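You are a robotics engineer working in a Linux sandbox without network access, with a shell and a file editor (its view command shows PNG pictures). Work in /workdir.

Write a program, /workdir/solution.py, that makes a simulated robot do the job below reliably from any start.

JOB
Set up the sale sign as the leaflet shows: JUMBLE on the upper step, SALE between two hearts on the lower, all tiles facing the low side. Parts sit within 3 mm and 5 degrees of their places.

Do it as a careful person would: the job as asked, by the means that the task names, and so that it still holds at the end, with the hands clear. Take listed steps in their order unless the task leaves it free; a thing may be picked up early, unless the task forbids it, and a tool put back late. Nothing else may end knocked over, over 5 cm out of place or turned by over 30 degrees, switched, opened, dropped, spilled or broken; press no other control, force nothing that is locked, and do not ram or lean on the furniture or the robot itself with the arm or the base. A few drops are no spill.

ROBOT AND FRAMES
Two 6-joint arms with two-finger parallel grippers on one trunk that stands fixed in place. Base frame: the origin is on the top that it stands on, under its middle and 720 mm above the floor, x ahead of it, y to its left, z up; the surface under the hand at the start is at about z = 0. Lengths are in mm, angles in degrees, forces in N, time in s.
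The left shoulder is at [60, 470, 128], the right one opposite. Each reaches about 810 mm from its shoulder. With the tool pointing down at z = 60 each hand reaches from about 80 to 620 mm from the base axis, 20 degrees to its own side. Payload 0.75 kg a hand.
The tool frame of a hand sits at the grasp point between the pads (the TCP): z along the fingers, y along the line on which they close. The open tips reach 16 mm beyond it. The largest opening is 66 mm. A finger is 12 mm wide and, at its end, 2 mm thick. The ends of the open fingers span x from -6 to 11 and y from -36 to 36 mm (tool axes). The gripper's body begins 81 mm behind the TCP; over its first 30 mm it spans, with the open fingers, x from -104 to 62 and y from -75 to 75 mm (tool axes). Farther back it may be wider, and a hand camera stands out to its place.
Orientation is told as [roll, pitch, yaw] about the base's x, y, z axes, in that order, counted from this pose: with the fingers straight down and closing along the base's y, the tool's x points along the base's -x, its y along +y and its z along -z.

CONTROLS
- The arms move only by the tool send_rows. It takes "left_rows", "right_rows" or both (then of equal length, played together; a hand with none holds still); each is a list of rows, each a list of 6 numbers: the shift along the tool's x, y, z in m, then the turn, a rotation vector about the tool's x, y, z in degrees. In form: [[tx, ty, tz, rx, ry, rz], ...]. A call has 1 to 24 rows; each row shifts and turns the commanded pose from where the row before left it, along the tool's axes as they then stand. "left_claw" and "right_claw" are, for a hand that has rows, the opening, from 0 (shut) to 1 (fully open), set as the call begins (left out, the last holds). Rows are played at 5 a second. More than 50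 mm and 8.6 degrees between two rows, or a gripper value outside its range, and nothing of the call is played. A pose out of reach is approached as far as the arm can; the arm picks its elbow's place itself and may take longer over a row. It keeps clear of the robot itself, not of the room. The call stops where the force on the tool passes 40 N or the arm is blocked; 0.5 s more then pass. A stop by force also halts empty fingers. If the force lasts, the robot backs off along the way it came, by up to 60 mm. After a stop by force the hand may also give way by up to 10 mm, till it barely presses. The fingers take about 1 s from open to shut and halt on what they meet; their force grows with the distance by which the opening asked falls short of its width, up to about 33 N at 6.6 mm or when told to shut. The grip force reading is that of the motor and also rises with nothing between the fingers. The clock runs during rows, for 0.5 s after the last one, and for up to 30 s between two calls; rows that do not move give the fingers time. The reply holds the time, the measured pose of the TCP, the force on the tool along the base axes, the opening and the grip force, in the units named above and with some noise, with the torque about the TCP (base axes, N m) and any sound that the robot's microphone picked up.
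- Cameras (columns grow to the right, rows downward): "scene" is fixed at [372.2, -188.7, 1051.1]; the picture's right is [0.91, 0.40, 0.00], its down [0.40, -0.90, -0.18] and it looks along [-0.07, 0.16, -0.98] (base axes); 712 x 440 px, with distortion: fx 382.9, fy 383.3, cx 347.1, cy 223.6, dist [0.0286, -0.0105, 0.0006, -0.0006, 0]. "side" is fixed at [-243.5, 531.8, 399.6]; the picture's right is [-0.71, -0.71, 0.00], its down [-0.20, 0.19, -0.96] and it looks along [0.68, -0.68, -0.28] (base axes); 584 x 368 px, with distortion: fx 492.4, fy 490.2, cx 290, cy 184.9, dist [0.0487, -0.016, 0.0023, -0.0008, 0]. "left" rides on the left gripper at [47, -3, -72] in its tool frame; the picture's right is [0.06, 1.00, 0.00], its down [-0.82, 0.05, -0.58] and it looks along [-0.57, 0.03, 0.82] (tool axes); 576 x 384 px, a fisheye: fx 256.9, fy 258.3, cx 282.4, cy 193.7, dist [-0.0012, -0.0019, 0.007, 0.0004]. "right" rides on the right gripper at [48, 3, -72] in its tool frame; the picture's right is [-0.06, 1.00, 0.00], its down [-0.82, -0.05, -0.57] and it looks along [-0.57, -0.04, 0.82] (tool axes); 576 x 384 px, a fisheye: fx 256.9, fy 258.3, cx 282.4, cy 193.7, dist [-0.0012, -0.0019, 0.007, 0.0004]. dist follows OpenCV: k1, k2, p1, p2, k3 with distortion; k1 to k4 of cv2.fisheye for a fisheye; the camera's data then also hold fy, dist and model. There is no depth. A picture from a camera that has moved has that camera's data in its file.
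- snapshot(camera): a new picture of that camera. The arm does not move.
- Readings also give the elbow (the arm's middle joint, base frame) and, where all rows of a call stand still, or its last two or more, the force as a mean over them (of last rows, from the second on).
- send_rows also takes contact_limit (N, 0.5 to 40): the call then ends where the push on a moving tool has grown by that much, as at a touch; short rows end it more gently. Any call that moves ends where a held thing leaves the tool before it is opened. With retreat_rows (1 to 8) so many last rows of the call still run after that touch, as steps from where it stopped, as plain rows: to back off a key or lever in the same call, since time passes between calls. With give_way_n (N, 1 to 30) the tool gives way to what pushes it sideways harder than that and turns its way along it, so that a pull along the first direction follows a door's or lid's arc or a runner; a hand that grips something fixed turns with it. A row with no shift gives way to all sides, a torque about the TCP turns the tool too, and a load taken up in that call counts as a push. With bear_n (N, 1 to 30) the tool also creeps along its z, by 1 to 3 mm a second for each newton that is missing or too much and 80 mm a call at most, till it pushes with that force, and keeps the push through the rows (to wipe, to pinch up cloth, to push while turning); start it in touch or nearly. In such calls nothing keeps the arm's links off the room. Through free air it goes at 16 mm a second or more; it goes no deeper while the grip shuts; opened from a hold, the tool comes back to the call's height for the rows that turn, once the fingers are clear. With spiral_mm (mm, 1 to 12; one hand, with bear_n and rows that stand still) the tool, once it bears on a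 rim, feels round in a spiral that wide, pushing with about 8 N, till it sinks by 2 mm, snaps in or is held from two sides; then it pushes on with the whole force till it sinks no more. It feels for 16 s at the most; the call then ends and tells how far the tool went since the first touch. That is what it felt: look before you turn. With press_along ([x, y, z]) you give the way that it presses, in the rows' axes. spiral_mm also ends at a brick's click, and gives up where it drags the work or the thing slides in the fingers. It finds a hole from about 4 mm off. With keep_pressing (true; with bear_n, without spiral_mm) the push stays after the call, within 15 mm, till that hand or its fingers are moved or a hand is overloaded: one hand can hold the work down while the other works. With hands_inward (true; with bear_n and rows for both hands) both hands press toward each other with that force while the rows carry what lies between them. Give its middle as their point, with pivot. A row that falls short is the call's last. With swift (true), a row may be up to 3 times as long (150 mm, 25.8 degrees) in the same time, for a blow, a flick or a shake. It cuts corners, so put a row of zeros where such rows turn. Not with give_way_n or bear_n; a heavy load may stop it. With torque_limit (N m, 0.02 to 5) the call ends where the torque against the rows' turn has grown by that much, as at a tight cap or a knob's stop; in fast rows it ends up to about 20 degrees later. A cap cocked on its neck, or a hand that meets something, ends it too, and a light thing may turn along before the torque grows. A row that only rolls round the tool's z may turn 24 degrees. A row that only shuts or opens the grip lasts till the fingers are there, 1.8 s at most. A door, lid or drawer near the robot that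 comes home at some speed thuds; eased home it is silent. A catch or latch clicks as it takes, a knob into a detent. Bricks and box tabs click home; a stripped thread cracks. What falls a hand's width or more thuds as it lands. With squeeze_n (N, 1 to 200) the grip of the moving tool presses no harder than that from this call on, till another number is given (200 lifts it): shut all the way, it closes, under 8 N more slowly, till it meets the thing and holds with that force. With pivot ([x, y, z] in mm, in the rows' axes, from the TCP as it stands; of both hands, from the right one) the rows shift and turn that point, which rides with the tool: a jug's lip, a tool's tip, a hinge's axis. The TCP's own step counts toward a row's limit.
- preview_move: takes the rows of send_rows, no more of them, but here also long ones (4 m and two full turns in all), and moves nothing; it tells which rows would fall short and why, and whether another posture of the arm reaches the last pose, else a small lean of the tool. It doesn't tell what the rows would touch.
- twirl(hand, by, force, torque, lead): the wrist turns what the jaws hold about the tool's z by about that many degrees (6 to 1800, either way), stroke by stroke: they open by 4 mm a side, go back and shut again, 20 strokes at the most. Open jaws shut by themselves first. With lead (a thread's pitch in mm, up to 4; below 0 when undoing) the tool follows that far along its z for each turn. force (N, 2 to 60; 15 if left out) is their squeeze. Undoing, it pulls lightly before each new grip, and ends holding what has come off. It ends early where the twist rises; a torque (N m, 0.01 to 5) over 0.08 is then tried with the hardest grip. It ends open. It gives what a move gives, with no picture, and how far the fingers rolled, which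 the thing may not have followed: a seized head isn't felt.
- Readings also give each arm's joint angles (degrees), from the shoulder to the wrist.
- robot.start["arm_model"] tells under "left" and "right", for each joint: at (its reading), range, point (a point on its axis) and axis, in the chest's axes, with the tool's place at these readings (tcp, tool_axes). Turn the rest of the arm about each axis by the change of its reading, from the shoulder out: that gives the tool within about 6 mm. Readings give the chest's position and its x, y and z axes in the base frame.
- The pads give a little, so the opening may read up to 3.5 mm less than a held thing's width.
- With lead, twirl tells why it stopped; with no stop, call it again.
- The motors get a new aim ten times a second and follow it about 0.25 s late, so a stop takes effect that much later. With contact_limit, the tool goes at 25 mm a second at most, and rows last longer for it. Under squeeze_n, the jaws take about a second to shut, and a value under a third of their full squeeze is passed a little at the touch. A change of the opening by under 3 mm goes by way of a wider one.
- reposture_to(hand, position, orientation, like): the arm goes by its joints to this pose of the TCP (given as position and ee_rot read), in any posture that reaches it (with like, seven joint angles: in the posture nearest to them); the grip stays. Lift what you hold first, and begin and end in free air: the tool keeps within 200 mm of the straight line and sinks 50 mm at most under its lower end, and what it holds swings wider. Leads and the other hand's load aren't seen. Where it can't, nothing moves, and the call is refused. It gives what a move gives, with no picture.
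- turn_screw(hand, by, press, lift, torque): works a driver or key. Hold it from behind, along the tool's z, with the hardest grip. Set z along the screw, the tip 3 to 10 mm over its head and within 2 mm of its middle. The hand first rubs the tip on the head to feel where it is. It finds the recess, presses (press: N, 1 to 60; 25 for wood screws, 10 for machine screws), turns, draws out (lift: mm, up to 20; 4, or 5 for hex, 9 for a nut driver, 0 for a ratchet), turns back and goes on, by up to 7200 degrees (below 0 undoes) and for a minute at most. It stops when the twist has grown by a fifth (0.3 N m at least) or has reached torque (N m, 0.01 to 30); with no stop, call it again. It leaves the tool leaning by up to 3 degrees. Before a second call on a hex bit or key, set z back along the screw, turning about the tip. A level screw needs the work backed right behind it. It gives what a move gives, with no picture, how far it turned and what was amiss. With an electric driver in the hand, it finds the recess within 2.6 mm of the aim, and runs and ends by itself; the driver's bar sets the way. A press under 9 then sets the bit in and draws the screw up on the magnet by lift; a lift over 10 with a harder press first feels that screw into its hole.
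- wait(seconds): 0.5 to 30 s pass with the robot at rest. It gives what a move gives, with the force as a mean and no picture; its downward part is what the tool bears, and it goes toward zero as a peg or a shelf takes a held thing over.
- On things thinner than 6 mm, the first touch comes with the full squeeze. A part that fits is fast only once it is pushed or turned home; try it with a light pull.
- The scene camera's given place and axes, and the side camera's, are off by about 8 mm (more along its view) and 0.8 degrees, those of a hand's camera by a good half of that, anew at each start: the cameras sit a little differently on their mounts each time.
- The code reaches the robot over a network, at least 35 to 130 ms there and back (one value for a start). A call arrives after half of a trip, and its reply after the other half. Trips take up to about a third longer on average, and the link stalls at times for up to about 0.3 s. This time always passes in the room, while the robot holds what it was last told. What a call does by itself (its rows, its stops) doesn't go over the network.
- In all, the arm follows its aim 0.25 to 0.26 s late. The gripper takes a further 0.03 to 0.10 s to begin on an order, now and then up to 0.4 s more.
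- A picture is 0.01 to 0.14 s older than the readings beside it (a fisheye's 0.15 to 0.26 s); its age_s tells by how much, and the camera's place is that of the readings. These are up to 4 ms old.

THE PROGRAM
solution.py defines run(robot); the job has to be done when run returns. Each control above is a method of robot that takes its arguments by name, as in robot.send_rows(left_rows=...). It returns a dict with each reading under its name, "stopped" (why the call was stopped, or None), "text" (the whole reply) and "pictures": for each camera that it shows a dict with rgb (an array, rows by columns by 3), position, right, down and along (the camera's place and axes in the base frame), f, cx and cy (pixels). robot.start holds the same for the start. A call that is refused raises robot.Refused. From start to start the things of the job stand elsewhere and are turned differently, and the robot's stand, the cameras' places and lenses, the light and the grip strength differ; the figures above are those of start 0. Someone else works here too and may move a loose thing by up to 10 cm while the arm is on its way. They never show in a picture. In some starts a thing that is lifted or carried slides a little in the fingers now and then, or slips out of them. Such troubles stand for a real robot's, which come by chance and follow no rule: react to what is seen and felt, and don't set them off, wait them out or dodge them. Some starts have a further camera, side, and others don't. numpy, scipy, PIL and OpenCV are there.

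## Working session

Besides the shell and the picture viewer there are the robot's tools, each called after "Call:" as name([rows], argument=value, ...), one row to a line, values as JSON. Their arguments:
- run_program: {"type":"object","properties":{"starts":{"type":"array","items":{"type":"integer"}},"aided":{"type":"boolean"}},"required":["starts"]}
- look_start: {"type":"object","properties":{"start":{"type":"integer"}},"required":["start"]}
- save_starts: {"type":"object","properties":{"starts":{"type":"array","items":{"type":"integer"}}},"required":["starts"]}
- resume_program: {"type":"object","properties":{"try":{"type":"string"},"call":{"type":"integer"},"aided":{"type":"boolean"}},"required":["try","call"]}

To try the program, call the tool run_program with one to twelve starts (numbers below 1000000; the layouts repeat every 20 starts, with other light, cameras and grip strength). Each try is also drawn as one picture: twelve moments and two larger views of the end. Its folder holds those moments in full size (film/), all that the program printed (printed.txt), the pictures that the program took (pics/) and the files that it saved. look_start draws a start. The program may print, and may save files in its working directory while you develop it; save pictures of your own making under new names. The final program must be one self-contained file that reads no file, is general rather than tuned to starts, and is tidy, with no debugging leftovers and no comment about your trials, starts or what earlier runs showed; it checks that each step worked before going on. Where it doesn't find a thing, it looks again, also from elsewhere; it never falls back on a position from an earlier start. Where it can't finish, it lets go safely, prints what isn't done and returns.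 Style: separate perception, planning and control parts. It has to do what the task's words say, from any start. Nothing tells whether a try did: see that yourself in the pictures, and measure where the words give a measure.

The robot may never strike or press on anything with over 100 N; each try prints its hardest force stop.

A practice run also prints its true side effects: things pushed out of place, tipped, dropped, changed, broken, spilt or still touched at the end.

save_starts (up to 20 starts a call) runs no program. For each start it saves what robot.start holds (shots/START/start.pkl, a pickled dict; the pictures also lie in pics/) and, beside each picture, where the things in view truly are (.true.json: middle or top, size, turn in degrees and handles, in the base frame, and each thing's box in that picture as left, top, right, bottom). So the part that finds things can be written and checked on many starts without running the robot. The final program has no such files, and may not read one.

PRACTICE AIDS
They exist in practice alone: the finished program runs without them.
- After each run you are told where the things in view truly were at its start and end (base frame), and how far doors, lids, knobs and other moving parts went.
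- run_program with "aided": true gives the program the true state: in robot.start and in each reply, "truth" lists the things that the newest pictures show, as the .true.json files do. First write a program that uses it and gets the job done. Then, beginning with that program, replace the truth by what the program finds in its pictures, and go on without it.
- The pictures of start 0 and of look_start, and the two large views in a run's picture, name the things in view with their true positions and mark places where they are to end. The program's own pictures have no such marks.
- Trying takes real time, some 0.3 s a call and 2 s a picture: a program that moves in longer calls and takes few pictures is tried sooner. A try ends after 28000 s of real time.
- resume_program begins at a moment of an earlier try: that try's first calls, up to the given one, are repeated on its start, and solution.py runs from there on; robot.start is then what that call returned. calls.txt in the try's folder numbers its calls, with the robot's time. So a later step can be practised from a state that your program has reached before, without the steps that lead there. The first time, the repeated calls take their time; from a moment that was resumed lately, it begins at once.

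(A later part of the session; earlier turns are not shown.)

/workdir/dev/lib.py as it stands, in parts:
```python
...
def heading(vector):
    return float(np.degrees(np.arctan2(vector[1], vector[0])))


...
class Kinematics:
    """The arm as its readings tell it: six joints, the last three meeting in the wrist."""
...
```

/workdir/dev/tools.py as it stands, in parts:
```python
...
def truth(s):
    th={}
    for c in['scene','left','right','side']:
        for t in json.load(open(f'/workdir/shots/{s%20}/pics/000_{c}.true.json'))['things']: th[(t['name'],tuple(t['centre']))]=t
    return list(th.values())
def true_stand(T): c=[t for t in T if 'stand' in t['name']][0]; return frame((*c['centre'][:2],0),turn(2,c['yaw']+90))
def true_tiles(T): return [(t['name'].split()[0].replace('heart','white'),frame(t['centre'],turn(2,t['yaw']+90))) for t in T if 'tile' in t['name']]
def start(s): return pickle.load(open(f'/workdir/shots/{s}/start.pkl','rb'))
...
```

```bash
cd /workdir && cat src/37_tiles.py dev/tools.py dev/base.py dev/t_tiles.py dev/mkset.py solution.py
```

```text
# ======================================================================================
# Perception: the tiles
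# ======================================================================================

# How a tile can rest: on its foot, on its narrow side, on its back.
UPRIGHT, ON_SIDE, FLAT = np.eye(3), turn(0, 90), turn(1, 90)

# Colours as a share of the board's: the range on faces that look up, then on those that look sideways.
PAINTS = {
    "red": (((0.95, 0.33, 0.36), (1.05, 0.75, 0.85)), ((0.55, 0.14, 0.13), (0.55, 0.27, 0.27))),
    "orange": (((1.1, 0.6, 0.3), (1.15, 0.85, 0.7)), ((0.8, 0.41, 0.17), (0.8, 0.46, 0.25))),
    "yellow": (((1.12, 0.97, 0.35), (1.15, 1.05, 0.72)), ((0.75, 0.58, 0.18), (0.75, 0.63, 0.3))),
    "green": (((0.35, 0.75, 0.55), (0.7, 0.9, 0.85)), ((0.16, 0.35, 0.19), (0.26, 0.38, 0.28))),
    "blue": (((0.25, 0.48, 0.96), (0.7, 0.8, 1.1)), ((0.16, 0.3, 0.63), (0.36, 0.42, 0.6))),
    "purple": (((0.57, 0.43, 1.03), (0.85, 0.8, 1.12)), ((0.36, 0.24, 0.55), (0.42, 0.33, 0.5))),
    "teal": (((0.2, 0.8, 0.93), (0.6, 0.87, 1.0)), ((0.13, 0.42, 0.44), (0.29, 0.42, 0.4))),
    "pink": (((1.16, 0.78, 1.0), (1.16, 0.92, 1.1)), ((0.66, 0.36, 0.4), (0.66, 0.42, 0.5))),
    "white": (((1.05, 1.05, 1.05), (1.35, 1.42, 1.6)), ((0.6, 0.58, 0.57), (0.95, 0.97, 1.03))),
    "grey": (((0.65, 0.7, 0.81), (0.8, 0.85, 0.97)), ((0.42, 0.42, 0.45), (0.56, 0.59, 0.66))),
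    "brown": (((0.55, 0.38, 0.3), (0.85, 0.8, 0.88)), ((0.33, 0.21, 0.15), (0.4, 0.3, 0.26))),
    "board": (((0.65, 0.62, 0.58), (1.08, 1.08, 1.08)), ((0.55, 0.52, 0.47), (1.05, 1.05, 1.05))),
    "wood": (((0.75, 0.55, 0.35), (1.1, 0.92, 0.7)), ((0.4, 0.27, 0.15), (0.85, 0.68, 0.45))),
}
BACKGROUNDS = ("board", "wood")


@dataclass
class Sighting:
    """A tile as one picture shows it; its pose may be off by half a turn about any of its axes."""
    pose: np.ndarray
    quality: float
    precision: float
    colour_costs: dict
    face: float     # > 0: the face is on the pose's -x side; < 0: on its +x side
    top: float      # > 0: the glyph's head points along the pose's z

    @property
    def colour(self):
        return min(self.colour_costs, key=self.colour_costs.get)


def rest_height(rotation):
    return float(np.abs(rotation[2, :3]) @ TILE_HALF)


def tile_edges():
    """The edges of a tile, and for each point the outward normals of the two faces that meet there."""
    lines, faces = [], []
    for axis, one, other in itertools.product(range(3), (-1, 1), (-1, 1)):
        normals = np.eye(3)[[(axis + 1) % 3, (axis + 2) % 3]] * [[one], [other]]
        middle, run, count = normals.sum(0) * TILE_HALF, np.eye(3)[axis] * TILE_HALF, int(4 + TILE_HALF[axis] / 3)
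        lines.append((middle - run, middle + run, -normals.sum(0), False, count))
        faces += [normals] * count
    return Edges.along(lines), np.array(faces)


TILE_EDGES, TILE_EDGE_FACES = tile_edges()


def tile_edges_in_view(picture, pose, boxes):
    """The outline of a tile at that pose (camera axes), and the creases between faces that both show well."""
    sight = inverse(pose)[:3, 3] - TILE_EDGES.points
    facing = (TILE_EDGE_FACES * unit(sight)[:, None]).sum(-1)
    breadth = facing * 2 * (np.abs(TILE_EDGE_FACES[:, ::-1]) @ TILE_HALF)
    breadth *= picture.focal[0] / np.linalg.norm(sight, axis=1, keepdims=True)
    chosen = (facing.prod(1) < 0) | (breadth.min(1) > 3)
    return TILE_EDGES.only(chosen & picture.shows(place(picture.pose @ pose, TILE_EDGES.points), boxes, 1.0))


def fit_tile(picture, pose, spread, boxes, slack=2.5, axes=np.eye(3)):
    """Fits a tile near that pose (world); spread is its uncertainty along and about the axes, slack in mm."""
    back = inverse(picture.pose)
    reach = float(np.clip(slack * picture.focal[0] / distance(pose, picture.pose), 2.5, 14))
    fit = fit_edges(picture, back @ pose, lambda guess: tile_edges_in_view(picture, guess, boxes),
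                    back @ frame(pose[:3, 3], axes), np.diag(np.square(spread)), (reach, max(reach / 2, 2.5), 2, 2))
    fit.pose = picture.pose @ fit.pose
    return fit


def face_points(axis, side, along_one, along_other):
    """A grid on a tile's face; the two ranges are shares of the half sizes along the following axes."""
    grid = np.stack(np.meshgrid(side, np.linspace(*along_one), np.linspace(*along_other)), -1).reshape(-1, 3)
    return np.roll(grid, axis, axis=1) * TILE_HALF


def tint(rgb):
    rgb = np.asarray(rgb) + 0.04
    return np.array([(rgb[0] - rgb[1]) / rgb.max(), ((rgb[0] + rgb[1]) / 2 - rgb[2]) / rgb.max(), 0.3 * np.log(rgb.max())])


def colour_costs(picture, pose, white, boxes):
    """How ill each paint suits the faces in view."""
    eye = place(inverse(pose), picture.eye[None])[0]
    costs, total = dict.fromkeys(PAINTS, 0.0), 1e-6
    for axis in range(3):
        facing = (abs(eye[axis]) - TILE_HALF[axis]) / np.linalg.norm(eye)
        points = face_points(axis, np.sign(eye[axis]), (-0.7, 0.7, 6), (-0.7, 0.7, 8))
        if axis == 0:
            points = np.vstack([face_points(0, np.sign(eye[0]), (-0.82, 0.82, 2), (-0.7, 0.7, 8)),
                                face_points(0, np.sign(eye[0]), (-0.7, 0.7, 10), (-0.65, 0.65, 2))])
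        points = place(pose, points)
        points = points[picture.shows(points, boxes, 1.0)]
        if facing < 0.12 or len(points) < 12:
            continue
        seen = tint(np.median(sample(picture.rgb, picture.pixels(points)), 0) / white)
        looks_up = abs(pose[2, axis]) > 0.7
        for name, ranges in PAINTS.items():
            start, end = (tint(rgb) for rgb in ranges[0 if looks_up else 1])
            along = np.clip((seen - start) @ (end - start) / ((end - start) @ (end - start)), 0, 1)
            gap = (seen - start - along * (end - start)) * [1, 1, 1 if looks_up else 0.5]
            costs[name] += min(facing, 0.5) * np.log1p(gap @ gap / 0.06 ** 2)
        total += min(facing, 0.5)
    return {name: cost / total for name, cost in costs.items()} if total > 0.1 else None


def read_glyph(picture, pose, boxes):
    """Evidence for which broad side is the face and, if the face is in view, for which end is the top."""
    eye = place(inverse(pose), picture.eye[None])[0]
    side, reach = np.sign(eye[0]), np.linalg.norm(eye)
    breadth = (abs(eye[0]) - TILE_HALF[0]) / reach * picture.focal[0] / reach * 50
    if breadth < 9:
        return 0.0, 0.0

    def ink(low, high):
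        points = place(pose, face_points(0, side, (-0.62, 0.62, 14), (low, high, 10)))
        seen = picture.shows(points, boxes, 1.5)
        if seen.mean() < 0.7:
            return np.nan
        rgb = sample(picture.rgb, picture.pixels(points[seen]))
        plane = np.c_[points[seen] - points.mean(0), np.ones(seen.sum())]
        unevenness = rgb - plane @ np.linalg.lstsq(plane, rgb, rcond=1e-6)[0]
        return np.sqrt((unevenness ** 2).sum(1).mean()) / (np.linalg.norm(rgb.mean(0)) + 25)

    middle, head, foot = ink(-0.35, 0.35), ink(0.42, 0.8), ink(-0.8, -0.42)
    if np.isnan(middle):
        return 0.0, 0.0
    weight = min(breadth / 20, 2.0)
    written = float(np.clip(np.log(middle / 0.075) / 0.6, -1, 1))
    top = float(np.nan_to_num(np.clip(np.log(head / foot), -1, 1))) if written > 0.5 else 0.0
    return -side * written * weight, top * weight


def board_white(picture, board, boxes):
    """The board's colour in this picture."""
    grid = np.stack(np.meshgrid(np.linspace(-1, 1, 30), np.linspace(-1, 1, 60), 1), -1).reshape(-1, 3)
    points = place(board, grid * [*(BOARD_HALF - 10), BOARD_TOP])
    points = points[picture.shows(points, boxes, 4) & (np.linalg.norm(points - picture.eye, axis=1) < 450)]
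    return np.median(sample(picture.rgb, picture.pixels(points)), 0) if len(points) > 30 else np.full(3, 190.0)


def tile_proposals(picture, centre, radius, rest, allowed, floor=BOARD_TOP, scale=1.5):
    """Poses at which the outline of a resting tile's upper face shows, the clearest first."""
    half = np.abs(rest) @ TILE_HALF
    size = int((radius + 40) / scale)
    steps = np.arange(-size, size + 1) * scale
    cells = np.stack(np.meshgrid(steps + centre[0], steps + centre[1], floor + 2 * half[2]), -1)[:, :, 0]
    pixels = picture.pixels(cells.reshape(-1, 3)).reshape(len(steps), len(steps), 2)
    view = blurred(sample(blurred(picture.rgb, 0.6), pixels), 0.7)
    clear = cv2.erode(sample(picture.clear, pixels), np.ones((3, 3)))
    across, along = int(round(half[0] / scale)), int(round(half[1] / scale))
    best, best_yaw = np.zeros(clear.shape, np.float32), np.zeros(clear.shape)
    for yaw in np.arange(0, 180, 7.5):
        warp = cv2.getRotationMatrix2D((size, size), yaw, 1)
        turned, usable = (cv2.warpAffine(image, warp, clear.shape) for image in (view, clear))
        response = 0
        for axis, offset, kernel in ((1, across, (1, 2 * along - 3)), (0, along, (2 * across - 3, 1))):
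            rise = cv2.blur(cv2.Sobel(turned, -1, axis, 1 - axis, ksize=1) * usable[..., None], kernel)
            rise = cv2.sqrt(cv2.transform(rise * rise, np.ones((1, 3), np.float32)))
            rise = rise / (rise + 14)
            response = response + (np.roll(rise, offset, axis) + np.roll(rise, -offset, axis)) / 4
        response = cv2.warpAffine(response, warp, clear.shape, flags=cv2.WARP_INVERSE_MAP | cv2.INTER_LINEAR)
        best_yaw[response > best] = yaw
        best = np.maximum(best, response)
    peaks = (best >= cv2.dilate(best, np.ones((7, 7)))) & (best > 0.25) & (clear > 0.5)
    peaks &= np.linalg.norm(cells[..., :2] - centre[:2], axis=-1) < radius
    order = np.argsort(-best[peaks])
    middles, yaws = cells[peaks][order], best_yaw[peaks][order]
    return [frame(middle - [0, 0, half[2]], turn(2, yaw) @ rest)
            for middle, yaw, good in zip(middles, yaws, allowed(middles)) if good]


def sight_tile(picture, pose, white, boxes, spread=(8, 8, 1.2, 0.3, 0.3, 12)):
    """Fits a tile near the pose and reads its colour and glyph; None if there is no tile."""
    fit = fit_tile(picture, pose, spread, boxes)
    whole = len(tile_edges_in_view(picture, inverse(picture.pose) @ fit.pose, ()).points)
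    if fit.tried < 30 or fit.tried < 0.6 * whole or fit.share < 0.55:
        return None
    costs = colour_costs(picture, fit.pose, white, boxes)
    if costs is None:
        return None
    paints = {name: cost for name, cost in costs.items() if name not in BACKGROUNDS}
    misfit = min(paints.values())
    if misfit > 1.8 or misfit > min(costs[name] for name in BACKGROUNDS) + (0.6 if fit.share > 0.8 else 0.1):
        return None
    precision = 1 / np.trace(fit.covariance[:2, :2])
    return Sighting(fit.pose, fit.share * min(1.0, fit.tried / 50), precision, paints, *read_glyph(picture, fit.pose, boxes))


def find_tiles(picture, centre, radius, board, fixed, rests=(UPRIGHT,), floor=BOARD_TOP):
    """The tiles that rest within the radius of a point; `fixed` are the boxes of the stand and its tiles."""
    white = board_white(picture, board, fixed)

    def allowed(points):
        on_board = (np.abs(place(inverse(board), points)[:, :2]) < BOARD_HALF + 5).all(1)
        free = np.all([box.clearance(points * [1, 1, 0] + [0, 0, 20]) > 6 for box in fixed], 0)
        return (on_board == (floor == BOARD_TOP)) & free & picture.shows(points, fixed)

    def behind(pose, others):
        return any(Box(other.pose, TILE_HALF).hides(picture.eye, raised(pose, rest_height(pose) - 3)[None, :3, 3], 1)[0]
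                   or distance(pose, other.pose) < 17 for other in others)

    candidates = []
    for rest in rests:
        sure = []
        for pose in tile_proposals(picture, centre, radius, rest, allowed, floor)[:int(12 + radius / 5)]:
            if not behind(pose, sure):
                sighting = sight_tile(picture, pose, white, [*fixed, *(Box(other.pose, TILE_HALF) for other in sure)])
                if sighting:
                    candidates.append(sighting)
                    if sighting.quality > 0.85:
                        sure.append(sighting)
    found = []
    for sighting in sorted(candidates, key=lambda candidate: -candidate.quality):
        if not behind(sighting.pose, found):
            found.append(sighting)
    for sighting in found:
        others = [Box(other.pose, TILE_HALF) for other in found if other is not sighting]
        sighting.face, sighting.top = read_glyph(picture, sighting.pose, [*fixed, *others])
    return found

import sys,pickle,json,time; sys.path.insert(0,'/workdir/dev')
from lib import *
np.set_printoptions(linewidth=200,suppress=True,precision=2)
def truth(s):
    th={}
    for c in['scene','left','right','side']:
        for t in json.load(open(f'/workdir/shots/{s%20}/pics/000_{c}.true.json'))['things']: th[(t['name'],tuple(t['centre']))]=t
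    return list(th.values())
def true_stand(T): c=[t for t in T if 'stand' in t['name']][0]; return frame((*c['centre'][:2],0),turn(2,c['yaw']+90))
def true_tiles(T): return [(t['name'].split()[0].replace('heart','white'),frame(t['centre'],turn(2,t['yaw']+90))) for t in T if 'tile' in t['name']]
def start(s): return pickle.load(open(f'/workdir/shots/{s}/start.pkl','rb'))
def canvas(p,sc=1,mask=True):
    im=p.rgb[...,::-1].copy()
    if mask: im[p.clear==0]=im[p.clear==0]*.6+(60,0,0)
    return cv2.resize(im.astype(np.uint8),None,fx=sc,fy=sc,interpolation=cv2.INTER_CUBIC)
def dots(im,uv,sc=1,col=(0,255,0)):
    for u in uv: cv2.circle(im,tuple(np.round(((u+.5)*sc-.5)*16).astype(int)),12,col,-1,cv2.LINE_AA,4)
def wire(im,p,T,half,sc=1,col=(0,255,0)):
    C=np.array(list(itertools.product((-1,1),repeat=3)))
    for a,b in itertools.combinations(C,2):
        if abs(a-b).sum()==2:
            uv=(p.pixels(place(T,np.linspace(a*half,b*half,8)))+.5)*sc-.5; cv2.polylines(im,[np.round(uv*16).astype(np.int32)],False,col,1,cv2.LINE_AA,4)
def sheet(ims,n,name='/workdir/m1.png'):
    h=max(i.shape[0] for i in ims); w=max(i.shape[1] for i in ims); ims=[np.pad(i,((0,h-i.shape[0]),(0,w-i.shape[1]),(0,0))) for i in ims]
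    ims=ims+[np.zeros_like(ims[0])]*((-len(ims))%n); cv2.imwrite(name,np.vstack([np.hstack(ims[i:i+n]) for i in range(0,len(ims),n)]))
def loadset(name='set1'):
    for s,h,i,p in pickle.load(open(f'/workdir/dev/{name}.pkl','rb')):
        q=Picture.__new__(Picture); q.__dict__.update(p.__dict__); q.rgb=p.rgb.astype(np.float32); q.clear=p.clear.astype(np.float32); yield s,h,i,q
import numpy as np, cv2, pickle, json
from scipy.spatial.transform import Rotation as Rot
R0=np.diag([-1.,1,-1])
def frame(p=(0,0,0),R=np.eye(3)):
    T=np.eye(4); T[:3,:3]=R; T[:3,3]=p; return T
def pose(p,rpy): return frame(p,Rot.from_euler('xyz',rpy,degrees=True).as_matrix()@R0)
def twist(v): return frame(v[:3],Rot.from_rotvec(v[3:],degrees=True).as_matrix())
def untwist(T): return np.r_[T[:3,3],Rot.from_matrix(T[:3,:3]).as_rotvec(degrees=True)]
inv=np.linalg.inv
def app(T,P): return P@T[:3,:3].T+T[:3,3]
class Pic:
    def __init__(s,d):
        s.rgb=d['rgb']; s.img=s.rgb.astype(np.float32); s.d=d
        R=np.array([d['right'],d['down'],d['along']],float).T
        s.T=frame(d['position'],Rot.from_matrix(R).as_matrix())
        s.f=np.array([d['f'],d.get('fy',d['f'])]); s.c=np.array([d['cx'],d['cy']]); s.k=np.array(d['dist']); s.fish=d['model']=='fisheye'
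    def proj(s,P):
        k=s.k
        if s.fish:
            r=np.hypot(P[...,0],P[...,1])+1e-9; t=np.arctan2(r,P[...,2]); t2=t*t
            return P[...,:2]*(t*(1+t2*(k[0]+t2*(k[1]+t2*(k[2]+t2*k[3]))))/r)[...,None]*s.f+s.c
        x=P[...,0]/P[...,2]; y=P[...,1]/P[...,2]; r2=x*x+y*y; g=1+r2*(k[0]+r2*(k[1]+r2*k[4]))
        return np.stack([x*g+2*k[2]*x*y+k[3]*(r2+2*x*x),y*g+k[2]*(r2+2*y*y)+2*k[3]*x*y],-1)*s.f+s.c
def sample(img,uv):
    sh=uv.shape[:-1]; m=uv.reshape(-1,2).astype(np.float32); n=len(m); pad=(-n)%1000
    m=np.vstack([m,np.zeros((pad,2),np.float32)]).reshape(-1,1000,2)
    o=cv2.remap(img,m,None,cv2.INTER_LINEAR,borderValue=0)
    return o.reshape(-1,*img.shape[2:])[:n].reshape(*sh,*img.shape[2:])
def draw(pic,Tco,segs,sc=2,col=(0,255,0),im=None):
    if im is None: im=cv2.resize(pic.rgb[...,::-1],None,fx=sc,fy=sc,interpolation=cv2.INTER_CUBIC)
    for a,b in segs:
        P=np.linspace(a,b,20); uv=(pic.proj(app(Tco,P))+.5)*sc-.5
        cv2.polylines(im,[np.round(uv*16).astype(np.int32)],False,col,1,cv2.LINE_AA,4)
    return im
def rz(a): c,s=np.cos(np.radians(a)),np.sin(np.radians(a)); return np.array([[c,-s,0],[s,c,0],[0,0,1]])
def ry(a): c,s=np.cos(np.radians(a)),np.sin(np.radians(a)); return np.array([[c,0,s],[0,1,0],[-s,0,c]])
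def rx(a): c,s=np.cos(np.radians(a)),np.sin(np.radians(a)); return np.array([[1,0,0],[0,c,-s],[0,s,c]])
UP=np.array([59.6,0,300.]); L2=300.; L3=199.7
def fk(h,q,links=False):
    s=1 if h=='right' else -1; S=np.array([60,-470*s,128.])
    A=rz(s*q[0]); E=S+A@ry(q[1])@UP; B=A@ry(q[1]+q[2]); W=E+B[:,2]*L2; R=B@rz(s*q[3])@ry(q[4])@rz(s*q[5])
    return frame(W+R[:,2]*L3,R)
def ik(h,T):
    s=1 if h=='right' else -1; S=np.array([60,-470*s,128.]); w=T[:3,3]-T[:3,2]*L3-S
    d=np.linalg.norm(w); L1=np.linalg.norm(UP)
    if d>=L1+L2: return None
    q1=np.degrees(np.arctan2(w[1],w[0])); a=np.degrees(np.arccos(w[2]/d)); al=np.degrees(np.arccos((L1**2+d*d-L2**2)/(2*L1*d))); be=np.degrees(np.arccos((L2**2+d*d-L1**2)/(2*L2*d)))
    q2=a-al-np.degrees(np.arctan2(UP[0],UP[2])); M=(rz(q1)@ry(a+be)).T@T[:3,:3]
    e=Rot.from_matrix(M).as_euler('ZYZ',degrees=True)
    return np.array([s*q1,q2,a+be-q2,s*e[0],e[1],s*e[2]])
def rows_to(A,B,step=30,ang=7):
    d=np.linalg.norm(B[:3,3]-A[:3,3]); rv=Rot.from_matrix(A[:3,:3].T@B[:3,:3]).as_rotvec(degrees=True)
    n=max(1,int(np.ceil(max(d/step,np.linalg.norm(rv)/ang))))
    out=[]; R=A[:3,:3]
    for i in range(n):
        out.append(list(R.T@(B[:3,3]-A[:3,3])/n/1000)+list(rv/n))
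        R=R@Rot.from_rotvec(rv/n,degrees=True).as_matrix()
    return [[float(v) for v in r] for r in out]
def joint_rows(h,qa,qb):
    n=1
    while True:
        Ts=[fk(h,qa+(qb-qa)*k/n) for k in range(n+1)]; st=np.array([untwist(inv(a)@b) for a,b in zip(Ts,Ts[1:])])
        if np.linalg.norm(st[:,:3],axis=1).max()<35 and np.linalg.norm(st[:,3:],axis=1).max()<8.3: return (st*[.001,.001,.001,1,1,1]).tolist()
        n+=1
from tools import *
ims=[]; st=dict(n=0,miss=0,fp=0,col=0,face=0); E=[]; FA=[]; t0=time.time(); npic=0; Q=[]
for s,h,i,p in loadset():
    T=truth(s); S=true_stand(T); tiles=true_tiles(T); boxes=[Box(t,TILE_HALF) for c,t in tiles]+stand_boxes(S); B=S@frame((28,0,0)); npic+=1
    c=p.ground(np.array([[288.,110]]),72)[0]; F=find_tiles(p,c,250,B,stand_boxes(S)); bad=[]; used=set()
    for j,(col,t) in enumerate(tiles):
        m=[k for k,f in enumerate(F) if distance(f.pose,t)<8]; used|=set(m)
        top=place(t,face_points(2,1,(-1,1,3),(-1,1,3))); vis=p.shows(top,stand_boxes(S)).all() and np.linalg.norm(t[:2,3]-c[:2])<230 and distance(t,p.pose)<360
        st['n']+=vis
        if not m:
            if vis: st['miss']+=1; bad.append('miss '+col)
            continue
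        f=F[m[0]]; d=untwist(inverse(t)@f.pose); flip=abs(d[5])>90; E.append([*d[:3],(d[5]+90)%180-90]); Q.append((f.quality,col))
        if f.colour!=col: st['col']+=1; bad.append(f'{col}->{f.colour} {f.colour_costs[col]:.1f}/{f.colour_costs[f.colour]:.1f}')
        ev=f.face*(-1 if flip else 1)
        if f.face: FA.append(ev)
        if ev<-.15 or f.top<-.1: st['face']+=1; bad.append(f'face {col} {ev:.1f} top {f.top:.1f}')
    for k,f in enumerate(F):
        if k not in used: st['fp']+=1; bad.append(f'fp {f.colour} {f.quality:.2f} d{min(distance(f.pose,t) for c,t in tiles):.0f}')
    if bad:
        print(len(ims),s,h,i,bad); im=canvas(p)
        for k,f in enumerate(F): wire(im,p,f.pose,TILE_HALF,1,(0,255,0) if k in used else (0,0,255))
        ims.append(im[:270])
print(st,(time.time()-t0)/npic); E=np.array(E); print(np.percentile(abs(E),[50,95,100],axis=0),np.percentile(FA,[0,2,10,50]),np.percentile([q for q,c in Q],[0,5,20,50]),np.percentile([q for q,c in Q if c=='white'],[0,5,20,50]))
sheet(ims[:12],3)
from tools import *
out=[]
for s,h,W,clear,m,sh in pickle.load(open('startposes.pkl','rb')):
    st=start(s); p=Picture(st['pictures'][h]); M=inverse(tool_reading(st,h))@p.pose; p.mask_fingers(see_mount(p,M,66)[0],66); p.pose=W; out.append((s,h,'start',p))
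for s in(4,7,6):
    L=pickle.load(open(f'/workdir/runs/004_start{s}/log.pkl','rb')); st=L[0]['r']; S=true_stand(truth(s))
    for h in('right','left'):
        p=Picture(st['pictures'][h]); k=Kinematics(st,h); M=inverse(tool_reading(st,h))@p.pose; c=Calibration(k,M); c.learn_mount(*see_mount(p,M,66)); P=[]; errs=[]
        for d in [st['pictures'][h]]+[e['r']['pictures'][h] for e in L if e['kind']=='snap' and e['cam']==h]:
            p=Picture(d); q=k.joints(p.pose@inverse(M)); p.mask_fingers(c.mount,66); p.pose=c.camera(q); t0=time.time()
            f=see_stand(p,S,c.camera_covariance(q),POCKETS,[]); W=S@inverse(f.pose); P.append((p,q))
            if f.matched>80 and f.share>.75:
                e=untwist(inverse(c.tool(q))@W@inverse(c.mount)); errs.append(f"{np.linalg.norm(e[:3]):.1f}/{np.linalg.norm(e[3:]):.1f}"); c.learn_camera(q,W,f.covariance)
            else: errs.append(f'({f.matched}/{f.tried})')
        print(s,h,' '.join(errs[:20]),c.unknowns.round(1),round(time.time()-t0,2))
        for i,(p,q) in enumerate(P[1:12]): p.pose=c.camera(q); out.append((s,h,i,p))
for s,h,i,p in out: p.rgb=p.rgb.astype(np.uint8); p.clear=p.clear.astype(np.uint8)
pickle.dump(out,open('set1.pkl','wb'))
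import sys; sys.path.insert(0,'/workdir/dev')
from base import *
LOG=[]
def run(robot):
    s=robot.start; rng=np.random.default_rng(int(s['left_position'][0]*10))
    cmd={h:ik(h,pose(s[h+'_position'],s[h+'_ee_rot'])) for h in ('left','right')}
    st=[t for t in s['truth'] if 'stand' in t['name']][0]['centre']
    def goq(h,q,**kw):
        rows=joint_rows(h,cmd[h],q)+[[0]*6]*2
        while rows:
            r=robot.send_rows(**{h+'_rows':rows[:24]},**kw); rows=rows[24:]
        cmd[h]=q; LOG.append(dict(kind='move',hand=h,cmd=q,r=r))
        if r['stopped']: print('STOP',r['stopped'])
        return r
    def ok(q): return q is not None and q[2]>35 and abs(q[5])<170 and q[4]<122 and abs(q[3])<70
    def snap(c):
        r=robot.snapshot(camera=c); LOG.append(dict(kind='snap',cam=c,r=r)); return r
    LOG.append(dict(kind='start',r=s))
    goq('left',ik('left',pose([300,330,260],[0,0,-30])))
    goq('right',ik('right',pose([420,-560,300],[0,0,0]))); snap('scene')
    for h,sg in(('right',-1),('left',1)):
        gy=st[1]+sg*260; gx=st[0]+45
        for dx,dy,z,yaw,tilt in[(0,0,240,0,0),(-70,0,200,0,0),(0,40*sg,230,-90*sg,0),(0,40*sg,230,90*sg,0),(60,30*sg,220,0,-20),(0,30*sg,200,150*sg,0)]:
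            T=frame([gx+dx,gy+dy,z],rz(yaw)@R0@ry(tilt)); q=ik(h,T)
            if ok(q): goq(h,q); snap(h)
        n=0
        while n<(20 if h=='right' else 12):
            yaw=rng.choice([90,-90,0,45,-45])+rng.normal()*10; R=rz(yaw)@R0@ry(rng.uniform(-22,22))@rx(rng.normal()*5)
            p=np.array([st[0]+rng.uniform(-60,40),st[1]+rng.uniform(-120,200),rng.uniform(150,240)])
            q=ik(h,frame(p,R))
            if not ok(q): continue
            c=p+R@[47,0,-72]; d=R@[-.3,0,.95]; hit=c+d*(70-c[2])/d[2]
            if abs(hit[0]-st[0])>70 or abs(hit[1]-st[1])>150: continue
            n+=1; goq(h,q,**{h+'_claw':1.0}); snap(h)
            if n%4==0:
                goq(h,q+rng.choice([-1,1],6)*1.5); goq(h,q); snap(h)
        goq(h,ik(h,pose([300,330*sg,260],[0,0,0])))
    pickle.dump(LOG,open('log.pkl','wb'))
```

View /workdir/start0/pics/000_scene.png

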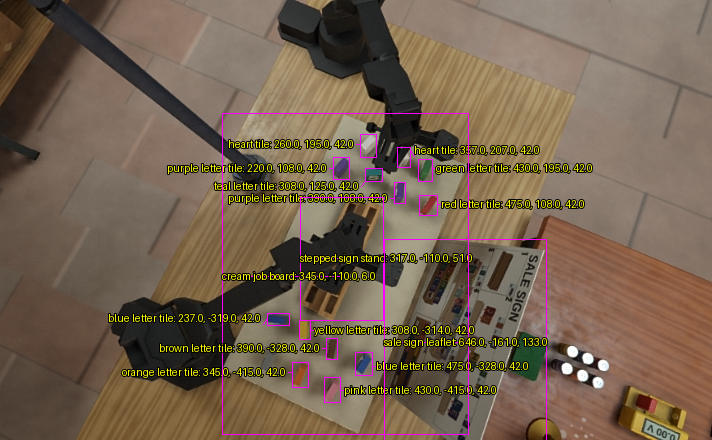

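View /workdir/start0/pics/000_right.png

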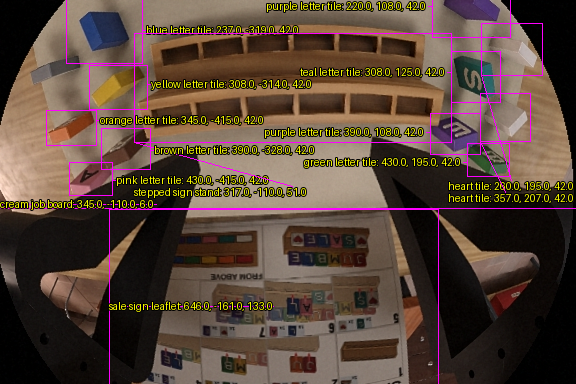

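```bash
cd /workdir/dev && python -c "
from tools import *
for s in range(20):
    T=truth(s); S=true_stand(T); print(s,'side' in start(s)['pictures'],S[:2,3],round(heading(S[:,0])),' '.join(f'{c[:3]}({t[0,3]:.0f},{t[1,3]:.0f},{heading(t[:,0]):.0f})' for c,t in true_tiles(T)))
print(truth(0)[:3])
print({t['name'] for t in truth(0)})
"
```

```text
0 True [ 317. -110.] 0 red(475,108,-9) ora(345,-415,2) yel(308,-314,22) gre(430,195,4) blu(237,-319,106) pur(220,108,-16) whi(260,195,-18) tea(308,125,115) pin(430,-415,-9) blu(475,-328,-10) pur(390,108,18) whi(357,207,-134) bro(390,-328,12)
1 True [ 317. -110.] 0 red(488,119,169) ora(345,-415,2) yel(313,-345,-88) gre(430,195,4) blu(220,-328,5) pur(220,108,-16) whi(260,195,-18) tea(305,108,12) pin(430,-415,-9) blu(475,-328,-10) pur(371,106,-82) whi(345,195,-1) bro(390,-328,12)
2 True [ 367. -160.] 0 red(525,58,-9) ora(395,-465,2) yel(347,-364,-160) gre(480,145,4) blu(270,-378,5) pur(270,58,-16) whi(310,145,-18) tea(355,58,12) pin(480,-465,-9) blu(525,-378,-10) pur(440,58,18) whi(395,145,-1) bro(440,-378,12) gre(310,-465,-1)
3 True [ 367. -110.] 0 red(525,108,-9) ora(401,-397,-168) yel(355,-328,-5) gre(498,199,105) blu(270,-328,5) pur(270,108,-16) whi(310,195,-18) tea(355,108,12) pin(467,-416,54) blu(525,-328,-10) pur(440,108,18) whi(395,195,-1) bro(440,-328,12) gre(310,-415,-1)
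4 True [ 367. -110.] 0 red(525,108,-9) ora(413,-419,177) yel(368,-313,87) gre(480,195,4) blu(275,-313,-118) pur(270,108,-16) whi(310,195,-18) tea(355,108,12) pin(480,-415,-9) blu(513,-316,54) pur(440,108,18) whi(385,214,164) bro(440,-328,12) gre(310,-415,-1)
5 True [ 367. -110.] 0 red(525,108,-9) ora(395,-415,2) yel(370,-345,134) gre(480,195,4) blu(270,-328,5) pur(270,108,-16) whi(310,195,-18) tea(368,123,-26) pin(480,-415,-9) blu(525,-328,-10) pur(440,108,18) whi(395,195,-1) bro(440,-328,12) gre(310,-415,-1)
6 True [ 367. -110.] 0 red(535,104,23) ora(410,-413,147) yel(355,-328,-5) gre(480,195,4) blu(280,-346,51) pur(270,108,-16) whi(326,194,20) tea(355,108,12) pin(480,-415,-9) blu(525,-328,-10) pur(440,108,18) whi(395,195,-1) bro(440,-328,12) gre(310,-415,-1)
7 True [ 367. -110.] 0 red(507,96,-62) ora(395,-415,2) yel(355,-328,-5) gre(464,181,145) blu(270,-328,5) pur(270,108,-16) whi(310,195,-18) tea(355,108,12) pin(480,-415,-9) blu(505,-319,174) pur(440,108,18) whi(395,195,-1) bro(440,-328,12) gre(310,-415,-1)
8 True [ 367. -110.] 0 red(525,108,-9) ora(395,-415,2) yel(355,-328,-5) gre(480,195,4) blu(270,-328,5) pur(270,108,-16) whi(310,195,-18) tea(373,124,107) pin(480,-415,-9) blu(545,-312,156) pur(440,108,18) whi(395,195,-1) bro(440,-328,12) gre(310,-415,-1)
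9 True [ 367. -160.] 0 red(525,58,-9) ora(395,-465,2) yel(355,-378,-5) gre(480,145,4) blu(270,-378,5) pur(252,72,-120) whi(310,145,-18) tea(345,66,119) pin(477,-450,165) blu(525,-378,-10) pur(422,52,49) whi(395,145,-1) bro(440,-378,12) gre(310,-465,-1)
10 True [ 367. -110.] 0 red(525,108,-9) ora(395,-415,2) yel(361,-348,143) gre(480,195,4) blu(251,-339,59) pur(270,108,-16) whi(311,208,-84) tea(355,108,12) pin(472,-429,-36) blu(512,-349,26) pur(440,108,18) whi(394,213,-56) bro(440,-328,12) gre(310,-415,-1)
11 True [ 367. -160.] 0 red(544,77,-60) ora(395,-465,2) yel(355,-378,-5) gre(480,145,4) blu(270,-378,5) pur(270,58,-16) whi(297,159,134) tea(355,58,12) pin(480,-465,-9) blu(525,-378,-10) pur(440,58,18) whi(395,145,-1) bro(440,-378,12) gre(310,-465,-1)
12 True [ 317. -160.] 0 red(475,58,-9) ora(339,-447,-2) yel(305,-378,-5) gre(430,145,4) blu(220,-378,5) pur(220,58,-16) whi(248,143,-19) tea(305,58,12) pin(437,-454,120) blu(475,-378,-10) pur(390,58,18) whi(345,145,-1) bro(390,-378,12) gre(260,-465,-1)
13 True [ 367. -110.] 0 red(525,108,-9) ora(395,-415,2) yel(355,-328,-5) gre(480,195,4) blu(270,-328,5) pur(288,124,90) whi(313,182,167) tea(355,108,12) pin(472,-434,137) blu(525,-328,-10) pur(440,108,18) whi(395,195,-1) bro(440,-328,12) gre(310,-415,-1)
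14 True [ 317. -110.] 0 red(475,108,-9) ora(345,-415,2) yel(305,-328,-5) gre(430,179,-54) blu(220,-328,5) pur(203,93,-141) whi(260,195,-18) tea(305,108,12) pin(430,-415,-9) blu(475,-328,-10) pur(390,108,18) whi(330,175,143) bro(390,-328,12) gre(260,-415,-1)
15 True [ 367. -110.] 0 red(525,108,-9) ora(395,-415,2) yel(355,-328,-5) gre(480,195,4) blu(266,-346,-10) pur(270,108,-16) whi(310,195,-18) tea(340,98,131) pin(470,-412,88) blu(525,-328,-10) pur(440,108,18) whi(395,195,-1) bro(440,-328,12) gre(310,-415,-1)
16 True [ 317. -110.] 0 red(475,108,-9) ora(345,-415,2) yel(305,-328,-5) gre(430,195,4) blu(220,-328,5) pur(220,108,-16) whi(260,195,-18) tea(305,108,12) pin(430,-415,-9) blu(486,-322,125) pur(390,108,18) whi(345,195,-1) bro(390,-328,12) gre(260,-415,-1)
17 True [ 367. -110.] 0 red(525,108,-9) ora(395,-415,2) yel(355,-328,-5) gre(469,186,101) blu(256,-320,-79) pur(251,127,-35) whi(310,195,-18) tea(355,108,12) pin(480,-415,-9) blu(525,-328,-10) pur(432,125,142) whi(395,195,-1) bro(440,-328,12) gre(310,-415,-1)
18 True [ 367. -110.] 0 red(541,89,164) ora(395,-415,2) yel(355,-328,-5) gre(480,195,4) blu(270,-328,5) pur(270,108,-16) whi(310,195,-18) tea(355,108,12) pin(495,-433,-5) blu(525,-328,-10) pur(440,108,18) whi(413,194,-88) bro(440,-328,12) gre(310,-415,-1)
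19 True [ 367. -110.] 0 red(525,108,-9) ora(386,-435,-110) yel(355,-328,-5) gre(480,195,4) blu(270,-328,5) pur(270,108,-16) whi(310,195,-18) tea(355,108,12) pin(496,-432,105) blu(525,-328,-10) pur(440,108,18) whi(395,210,-106) bro(440,-328,12) gre(310,-415,-1)
[{'name': 'red letter tile', 'centre': [475.0, 108.0, 42.0], 'size': [42.0, 18.0, 60.0], 'yaw': -99.0, 'tilt': 0, 'foot_top_z': [12.0, 72.0], 'box': [161, 237, 188, 276]}, {'name': 'orange letter tile', 'centre': [345.0, -415.0, 42.0], 'size': [42.0, 18.0, 60.0], 'yaw': -88.0, 'tilt': 0, 'foot_top_z': [12.0, 72.0], 'box': [391, 192, 408, 222]}, {'name': 'yellow letter tile', 'centre': [308.0, -314.0, 42.0], 'size': [42.0, 18.0, 60.0], 'yaw': -68.0, 'tilt': 0, 'foot_top_z': [12.0, 72.0], 'box': [381, 205, 394, 237]}]
{'green letter tile', 'stepped sign stand', 'pink letter tile', 'heart tile', 'brown letter tile', 'cream job board', 'purple letter tile', 'blue letter tile', 'red letter tile', 'teal letter tile', 'yellow letter tile', 'sale sign leaflet', 'orange letter tile'}
```

```bash
cd /workdir/dev && cat t_start.py && python -c "
from tools import *
for s in (0,2,3,12):
    T=truth(s); print(s,[t for t in T if 'tile' not in t['name']])
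st=start(0); print(Kinematics(st,'right').limits, st.keys()); print(st['text'][:600])
L=pickle.load(open('/workdir/runs/004_start4/log.pkl','rb')); print({k:v for k,v in L[3]['r'].items() if k not in('pictures','truth')}); print(L[4]['r'].keys(), L[4]['r'].get('truth',[])[:2]); print({k:v for k,v in L[4]['r']['pictures']['right'].items() if k!='rgb'} if 'right' in L[4]['r']['pictures'] else 0)
"; ls /workdir/runs/004_start4; head -20 /workdir/runs/004_start4/calls.txt | cut -c1-200
```

```text
from tools import *
ims=[]; out=[]
for s in range(20):
    st=start(s); T=truth(s); S=true_stand(T); p=Picture(st['pictures']['scene']); t0=time.time(); r=rough_stand(p)
    b=board_under(p,r) if r is not None else None
    line=f"{s} rough {None if r is None else untwist(inverse(S)@r)[[0,1,5]]} board {None if r is None else untwist(inverse(r)@b)[[0,1]]} {time.time()-t0:.1f}s"
    for h in('right','left'):
        p=Picture(st['pictures'][h]); k=Kinematics(st,h); M=inverse(tool_reading(st,h))@p.pose; c=Calibration(k,M); q=k.joints(tool_reading(st,h))
        t0=time.time(); m=see_mount(p,M,st[h+'_width'])
        if m is None: line+=' NO MOUNT'; continue
        c.learn_mount(*m); p.mask_fingers(c.mount,st[h+'_width']); p.pose=c.camera(q)
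        f=see_stand(p,S,c.camera_covariance(q),POCKETS,[]); W=S@inverse(f.pose)
        line+=f" | {h[0]} {f.matched}/{f.tried} {untwist(inverse(p.pose)@W).round(0)} {time.time()-t0:.1f}s"; p.pose=W
        out.append((s,h,p,f.matched,f.share))
        if s in(2,8,13) :
            im=canvas(p); dots(im,p.pixels(place(S,stand_edges(POCKETS).points))); ims.append(im)
    print(line)
sheet(ims,3); pickle.dump([(s,h,p.pose,p.clear>0,m,sh) for s,h,p,m,sh in out],open('/workdir/dev/startposes.pkl','wb'))
0 [{'name': 'stepped sign stand', 'centre': [317.0, -110.0, 51.0], 'size': [308.0, 95.0, 78.0], 'yaw': -90.0, 'tilt': 0, 'foot_top_z': [12.0, 90.0], 'box': [242, 200, 389, 292]}, {'name': 'cream job board', 'centre': [345.0, -110.0, 6.0], 'size': [760.0, 380.0, 12.0], 'yaw': -90.0, 'tilt': 0, 'foot_top_z': [0.0, 12.0], 'box': [83, 197, 476, 374]}, {'name': 'sale sign leaflet', 'centre': [646.0, -161.0, 133.0], 'size': [420.0, 193.0, 265.0], 'yaw': -89.0, 'tilt': 0, 'foot_top_z': [0.0, 265.0], 'box': [131, 102, 320, 253]}]
2 [{'name': 'stepped sign stand', 'centre': [367.0, -160.0, 51.0], 'size': [308.0, 95.0, 78.0], 'yaw': -90.0, 'tilt': 0, 'foot_top_z': [12.0, 90.0], 'box': [204, 171, 317, 289]}, {'name': 'cream job board', 'centre': [395.0, -160.0, 6.0], 'size': [760.0, 380.0, 12.0], 'yaw': -90.0, 'tilt': 0, 'foot_top_z': [0.0, 12.0], 'box': [127, 157, 492, 373]}]
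3 [{'name': 'stepped sign stand', 'centre': [367.0, -110.0, 51.0], 'size': [308.0, 95.0, 78.0], 'yaw': -90.0, 'tilt': 0, 'foot_top_z': [12.0, 90.0], 'box': [209, 168, 311, 297]}, {'name': 'cream job board', 'centre': [395.0, -110.0, 6.0], 'size': [760.0, 380.0, 12.0], 'yaw': -90.0, 'tilt': 0, 'foot_top_z': [0.0, 12.0], 'box': [139, 149, 485, 373]}]
12 [{'name': 'stepped sign stand', 'centre': [317.0, -160.0, 51.0], 'size': [308.0, 95.0, 78.0], 'yaw': -90.0, 'tilt': 0, 'foot_top_z': [12.0, 90.0], 'box': [242, 188, 396, 281]}, {'name': 'cream job board', 'centre': [345.0, -160.0, 6.0], 'size': [760.0, 380.0, 12.0], 'yaw': -90.0, 'tilt': 0, 'foot_top_z': [0.0, 12.0], 'box': [85, 184, 504, 374]}]
[[-175.  175.]
 [-104.   70.]
 [   2.  178.]
 [-175.  175.]
 [-105.  126.]
 [-175.  175.]] dict_keys(['stopped', 'text', 't', 'left_position', 'left_ee_rot', 'left_contact_force', 'left_wrist_torque', 'left_width', 'left_grasp_force', 'left_joint angles', 'left_elbow', 'right_position', 'right_ee_rot', 'right_contact_force', 'right_wrist_torque', 'right_width', 'right_grasp_force', 'right_joint angles', 'right_elbow', 'chest position', 'chest axes', 'pictures', 'arm_model'])
t: 0.0
left_position: [331.0, 127.5, 249.0]
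left_ee_rot: [0.5, 0.4, -0.1]
left_contact_force: [0.6, 0.8, 0.1]
left_wrist_torque: [0.06, 0.03, -0.01]
left_width: 66.1
left_grasp_force: 0.0
left_joint angles: [51.6, 16.6, 0.0, 63.7, 0.1, 100.3, 51.5]
left_elbow: [149.0, 357.9, 398.3]
right_position: [330.5, -128.3, 248.9]
right_ee_rot: [-0.5, 0.4, 0.0]
right_contact_force: [-0.3, -1.4, -0.4]
right_wrist_torque: [-0.01, 0.01, -0.01]
right_width: 66.1
right_grasp_force: 0.1
right_joint angles: [51.6, 16.5, 0.0, 63.8, 0.0, 100.3, 51.6]
right_elbow: [147.9, -357.9, 399.0]
chest position: [0.1, 0.1, 
{'stopped': None, 'text': 'taken', 'taken': ''}
dict_keys(['stopped', 'text', 't', 'left_position', 'left_ee_rot', 'left_contact_force', 'left_mean force', 'left_wrist_torque', 'left_width', 'left_grasp_force', 'left_joint angles', 'left_elbow', 'right_position', 'right_ee_rot', 'right_contact_force', 'right_mean force', 'right_wrist_torque', 'right_width', 'right_grasp_force', 'right_joint angles', 'right_elbow', "right joints allow a turn about the tool's z of", 'chest position', 'chest axes', 'truth', 'pictures']) [{'name': 'red letter tile', 'centre': [525.0, 108.0, 42.0], 'size': [42.0, 18.0, 60.0], 'yaw': -99.0, 'tilt': 0, 'foot_top_z': [12.0, 72.0]}, {'name': 'orange letter tile', 'centre': [413.0, -419.0, 42.0], 'size': [42.0, 18.0, 60.0], 'yaw': 87.0, 'tilt': 0, 'foot_top_z': [12.0, 72.0]}]
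0
calls.txt
film
film.png
log.pkl
pics
printed.txt
solution.py
1 2.4 s send_rows
2 6.5 s send_rows
3 6.6 s snapshot
4 8.8 s send_rows
5 8.9 s snapshot
6 10.6 s send_rows
7 10.7 s snapshot
8 14.0 s send_rows
9 14.1 s snapshot
10 19.6 s send_rows
11 19.7 s snapshot
12 23.1 s send_rows
13 23.2 s snapshot
14 28.1 s send_rows
15 28.2 s snapshot
16 33.7 s send_rows
17 34.5 s send_rows
18 34.6 s snapshot
19 38.9 s send_rows
20 39.0 s snapshot
```

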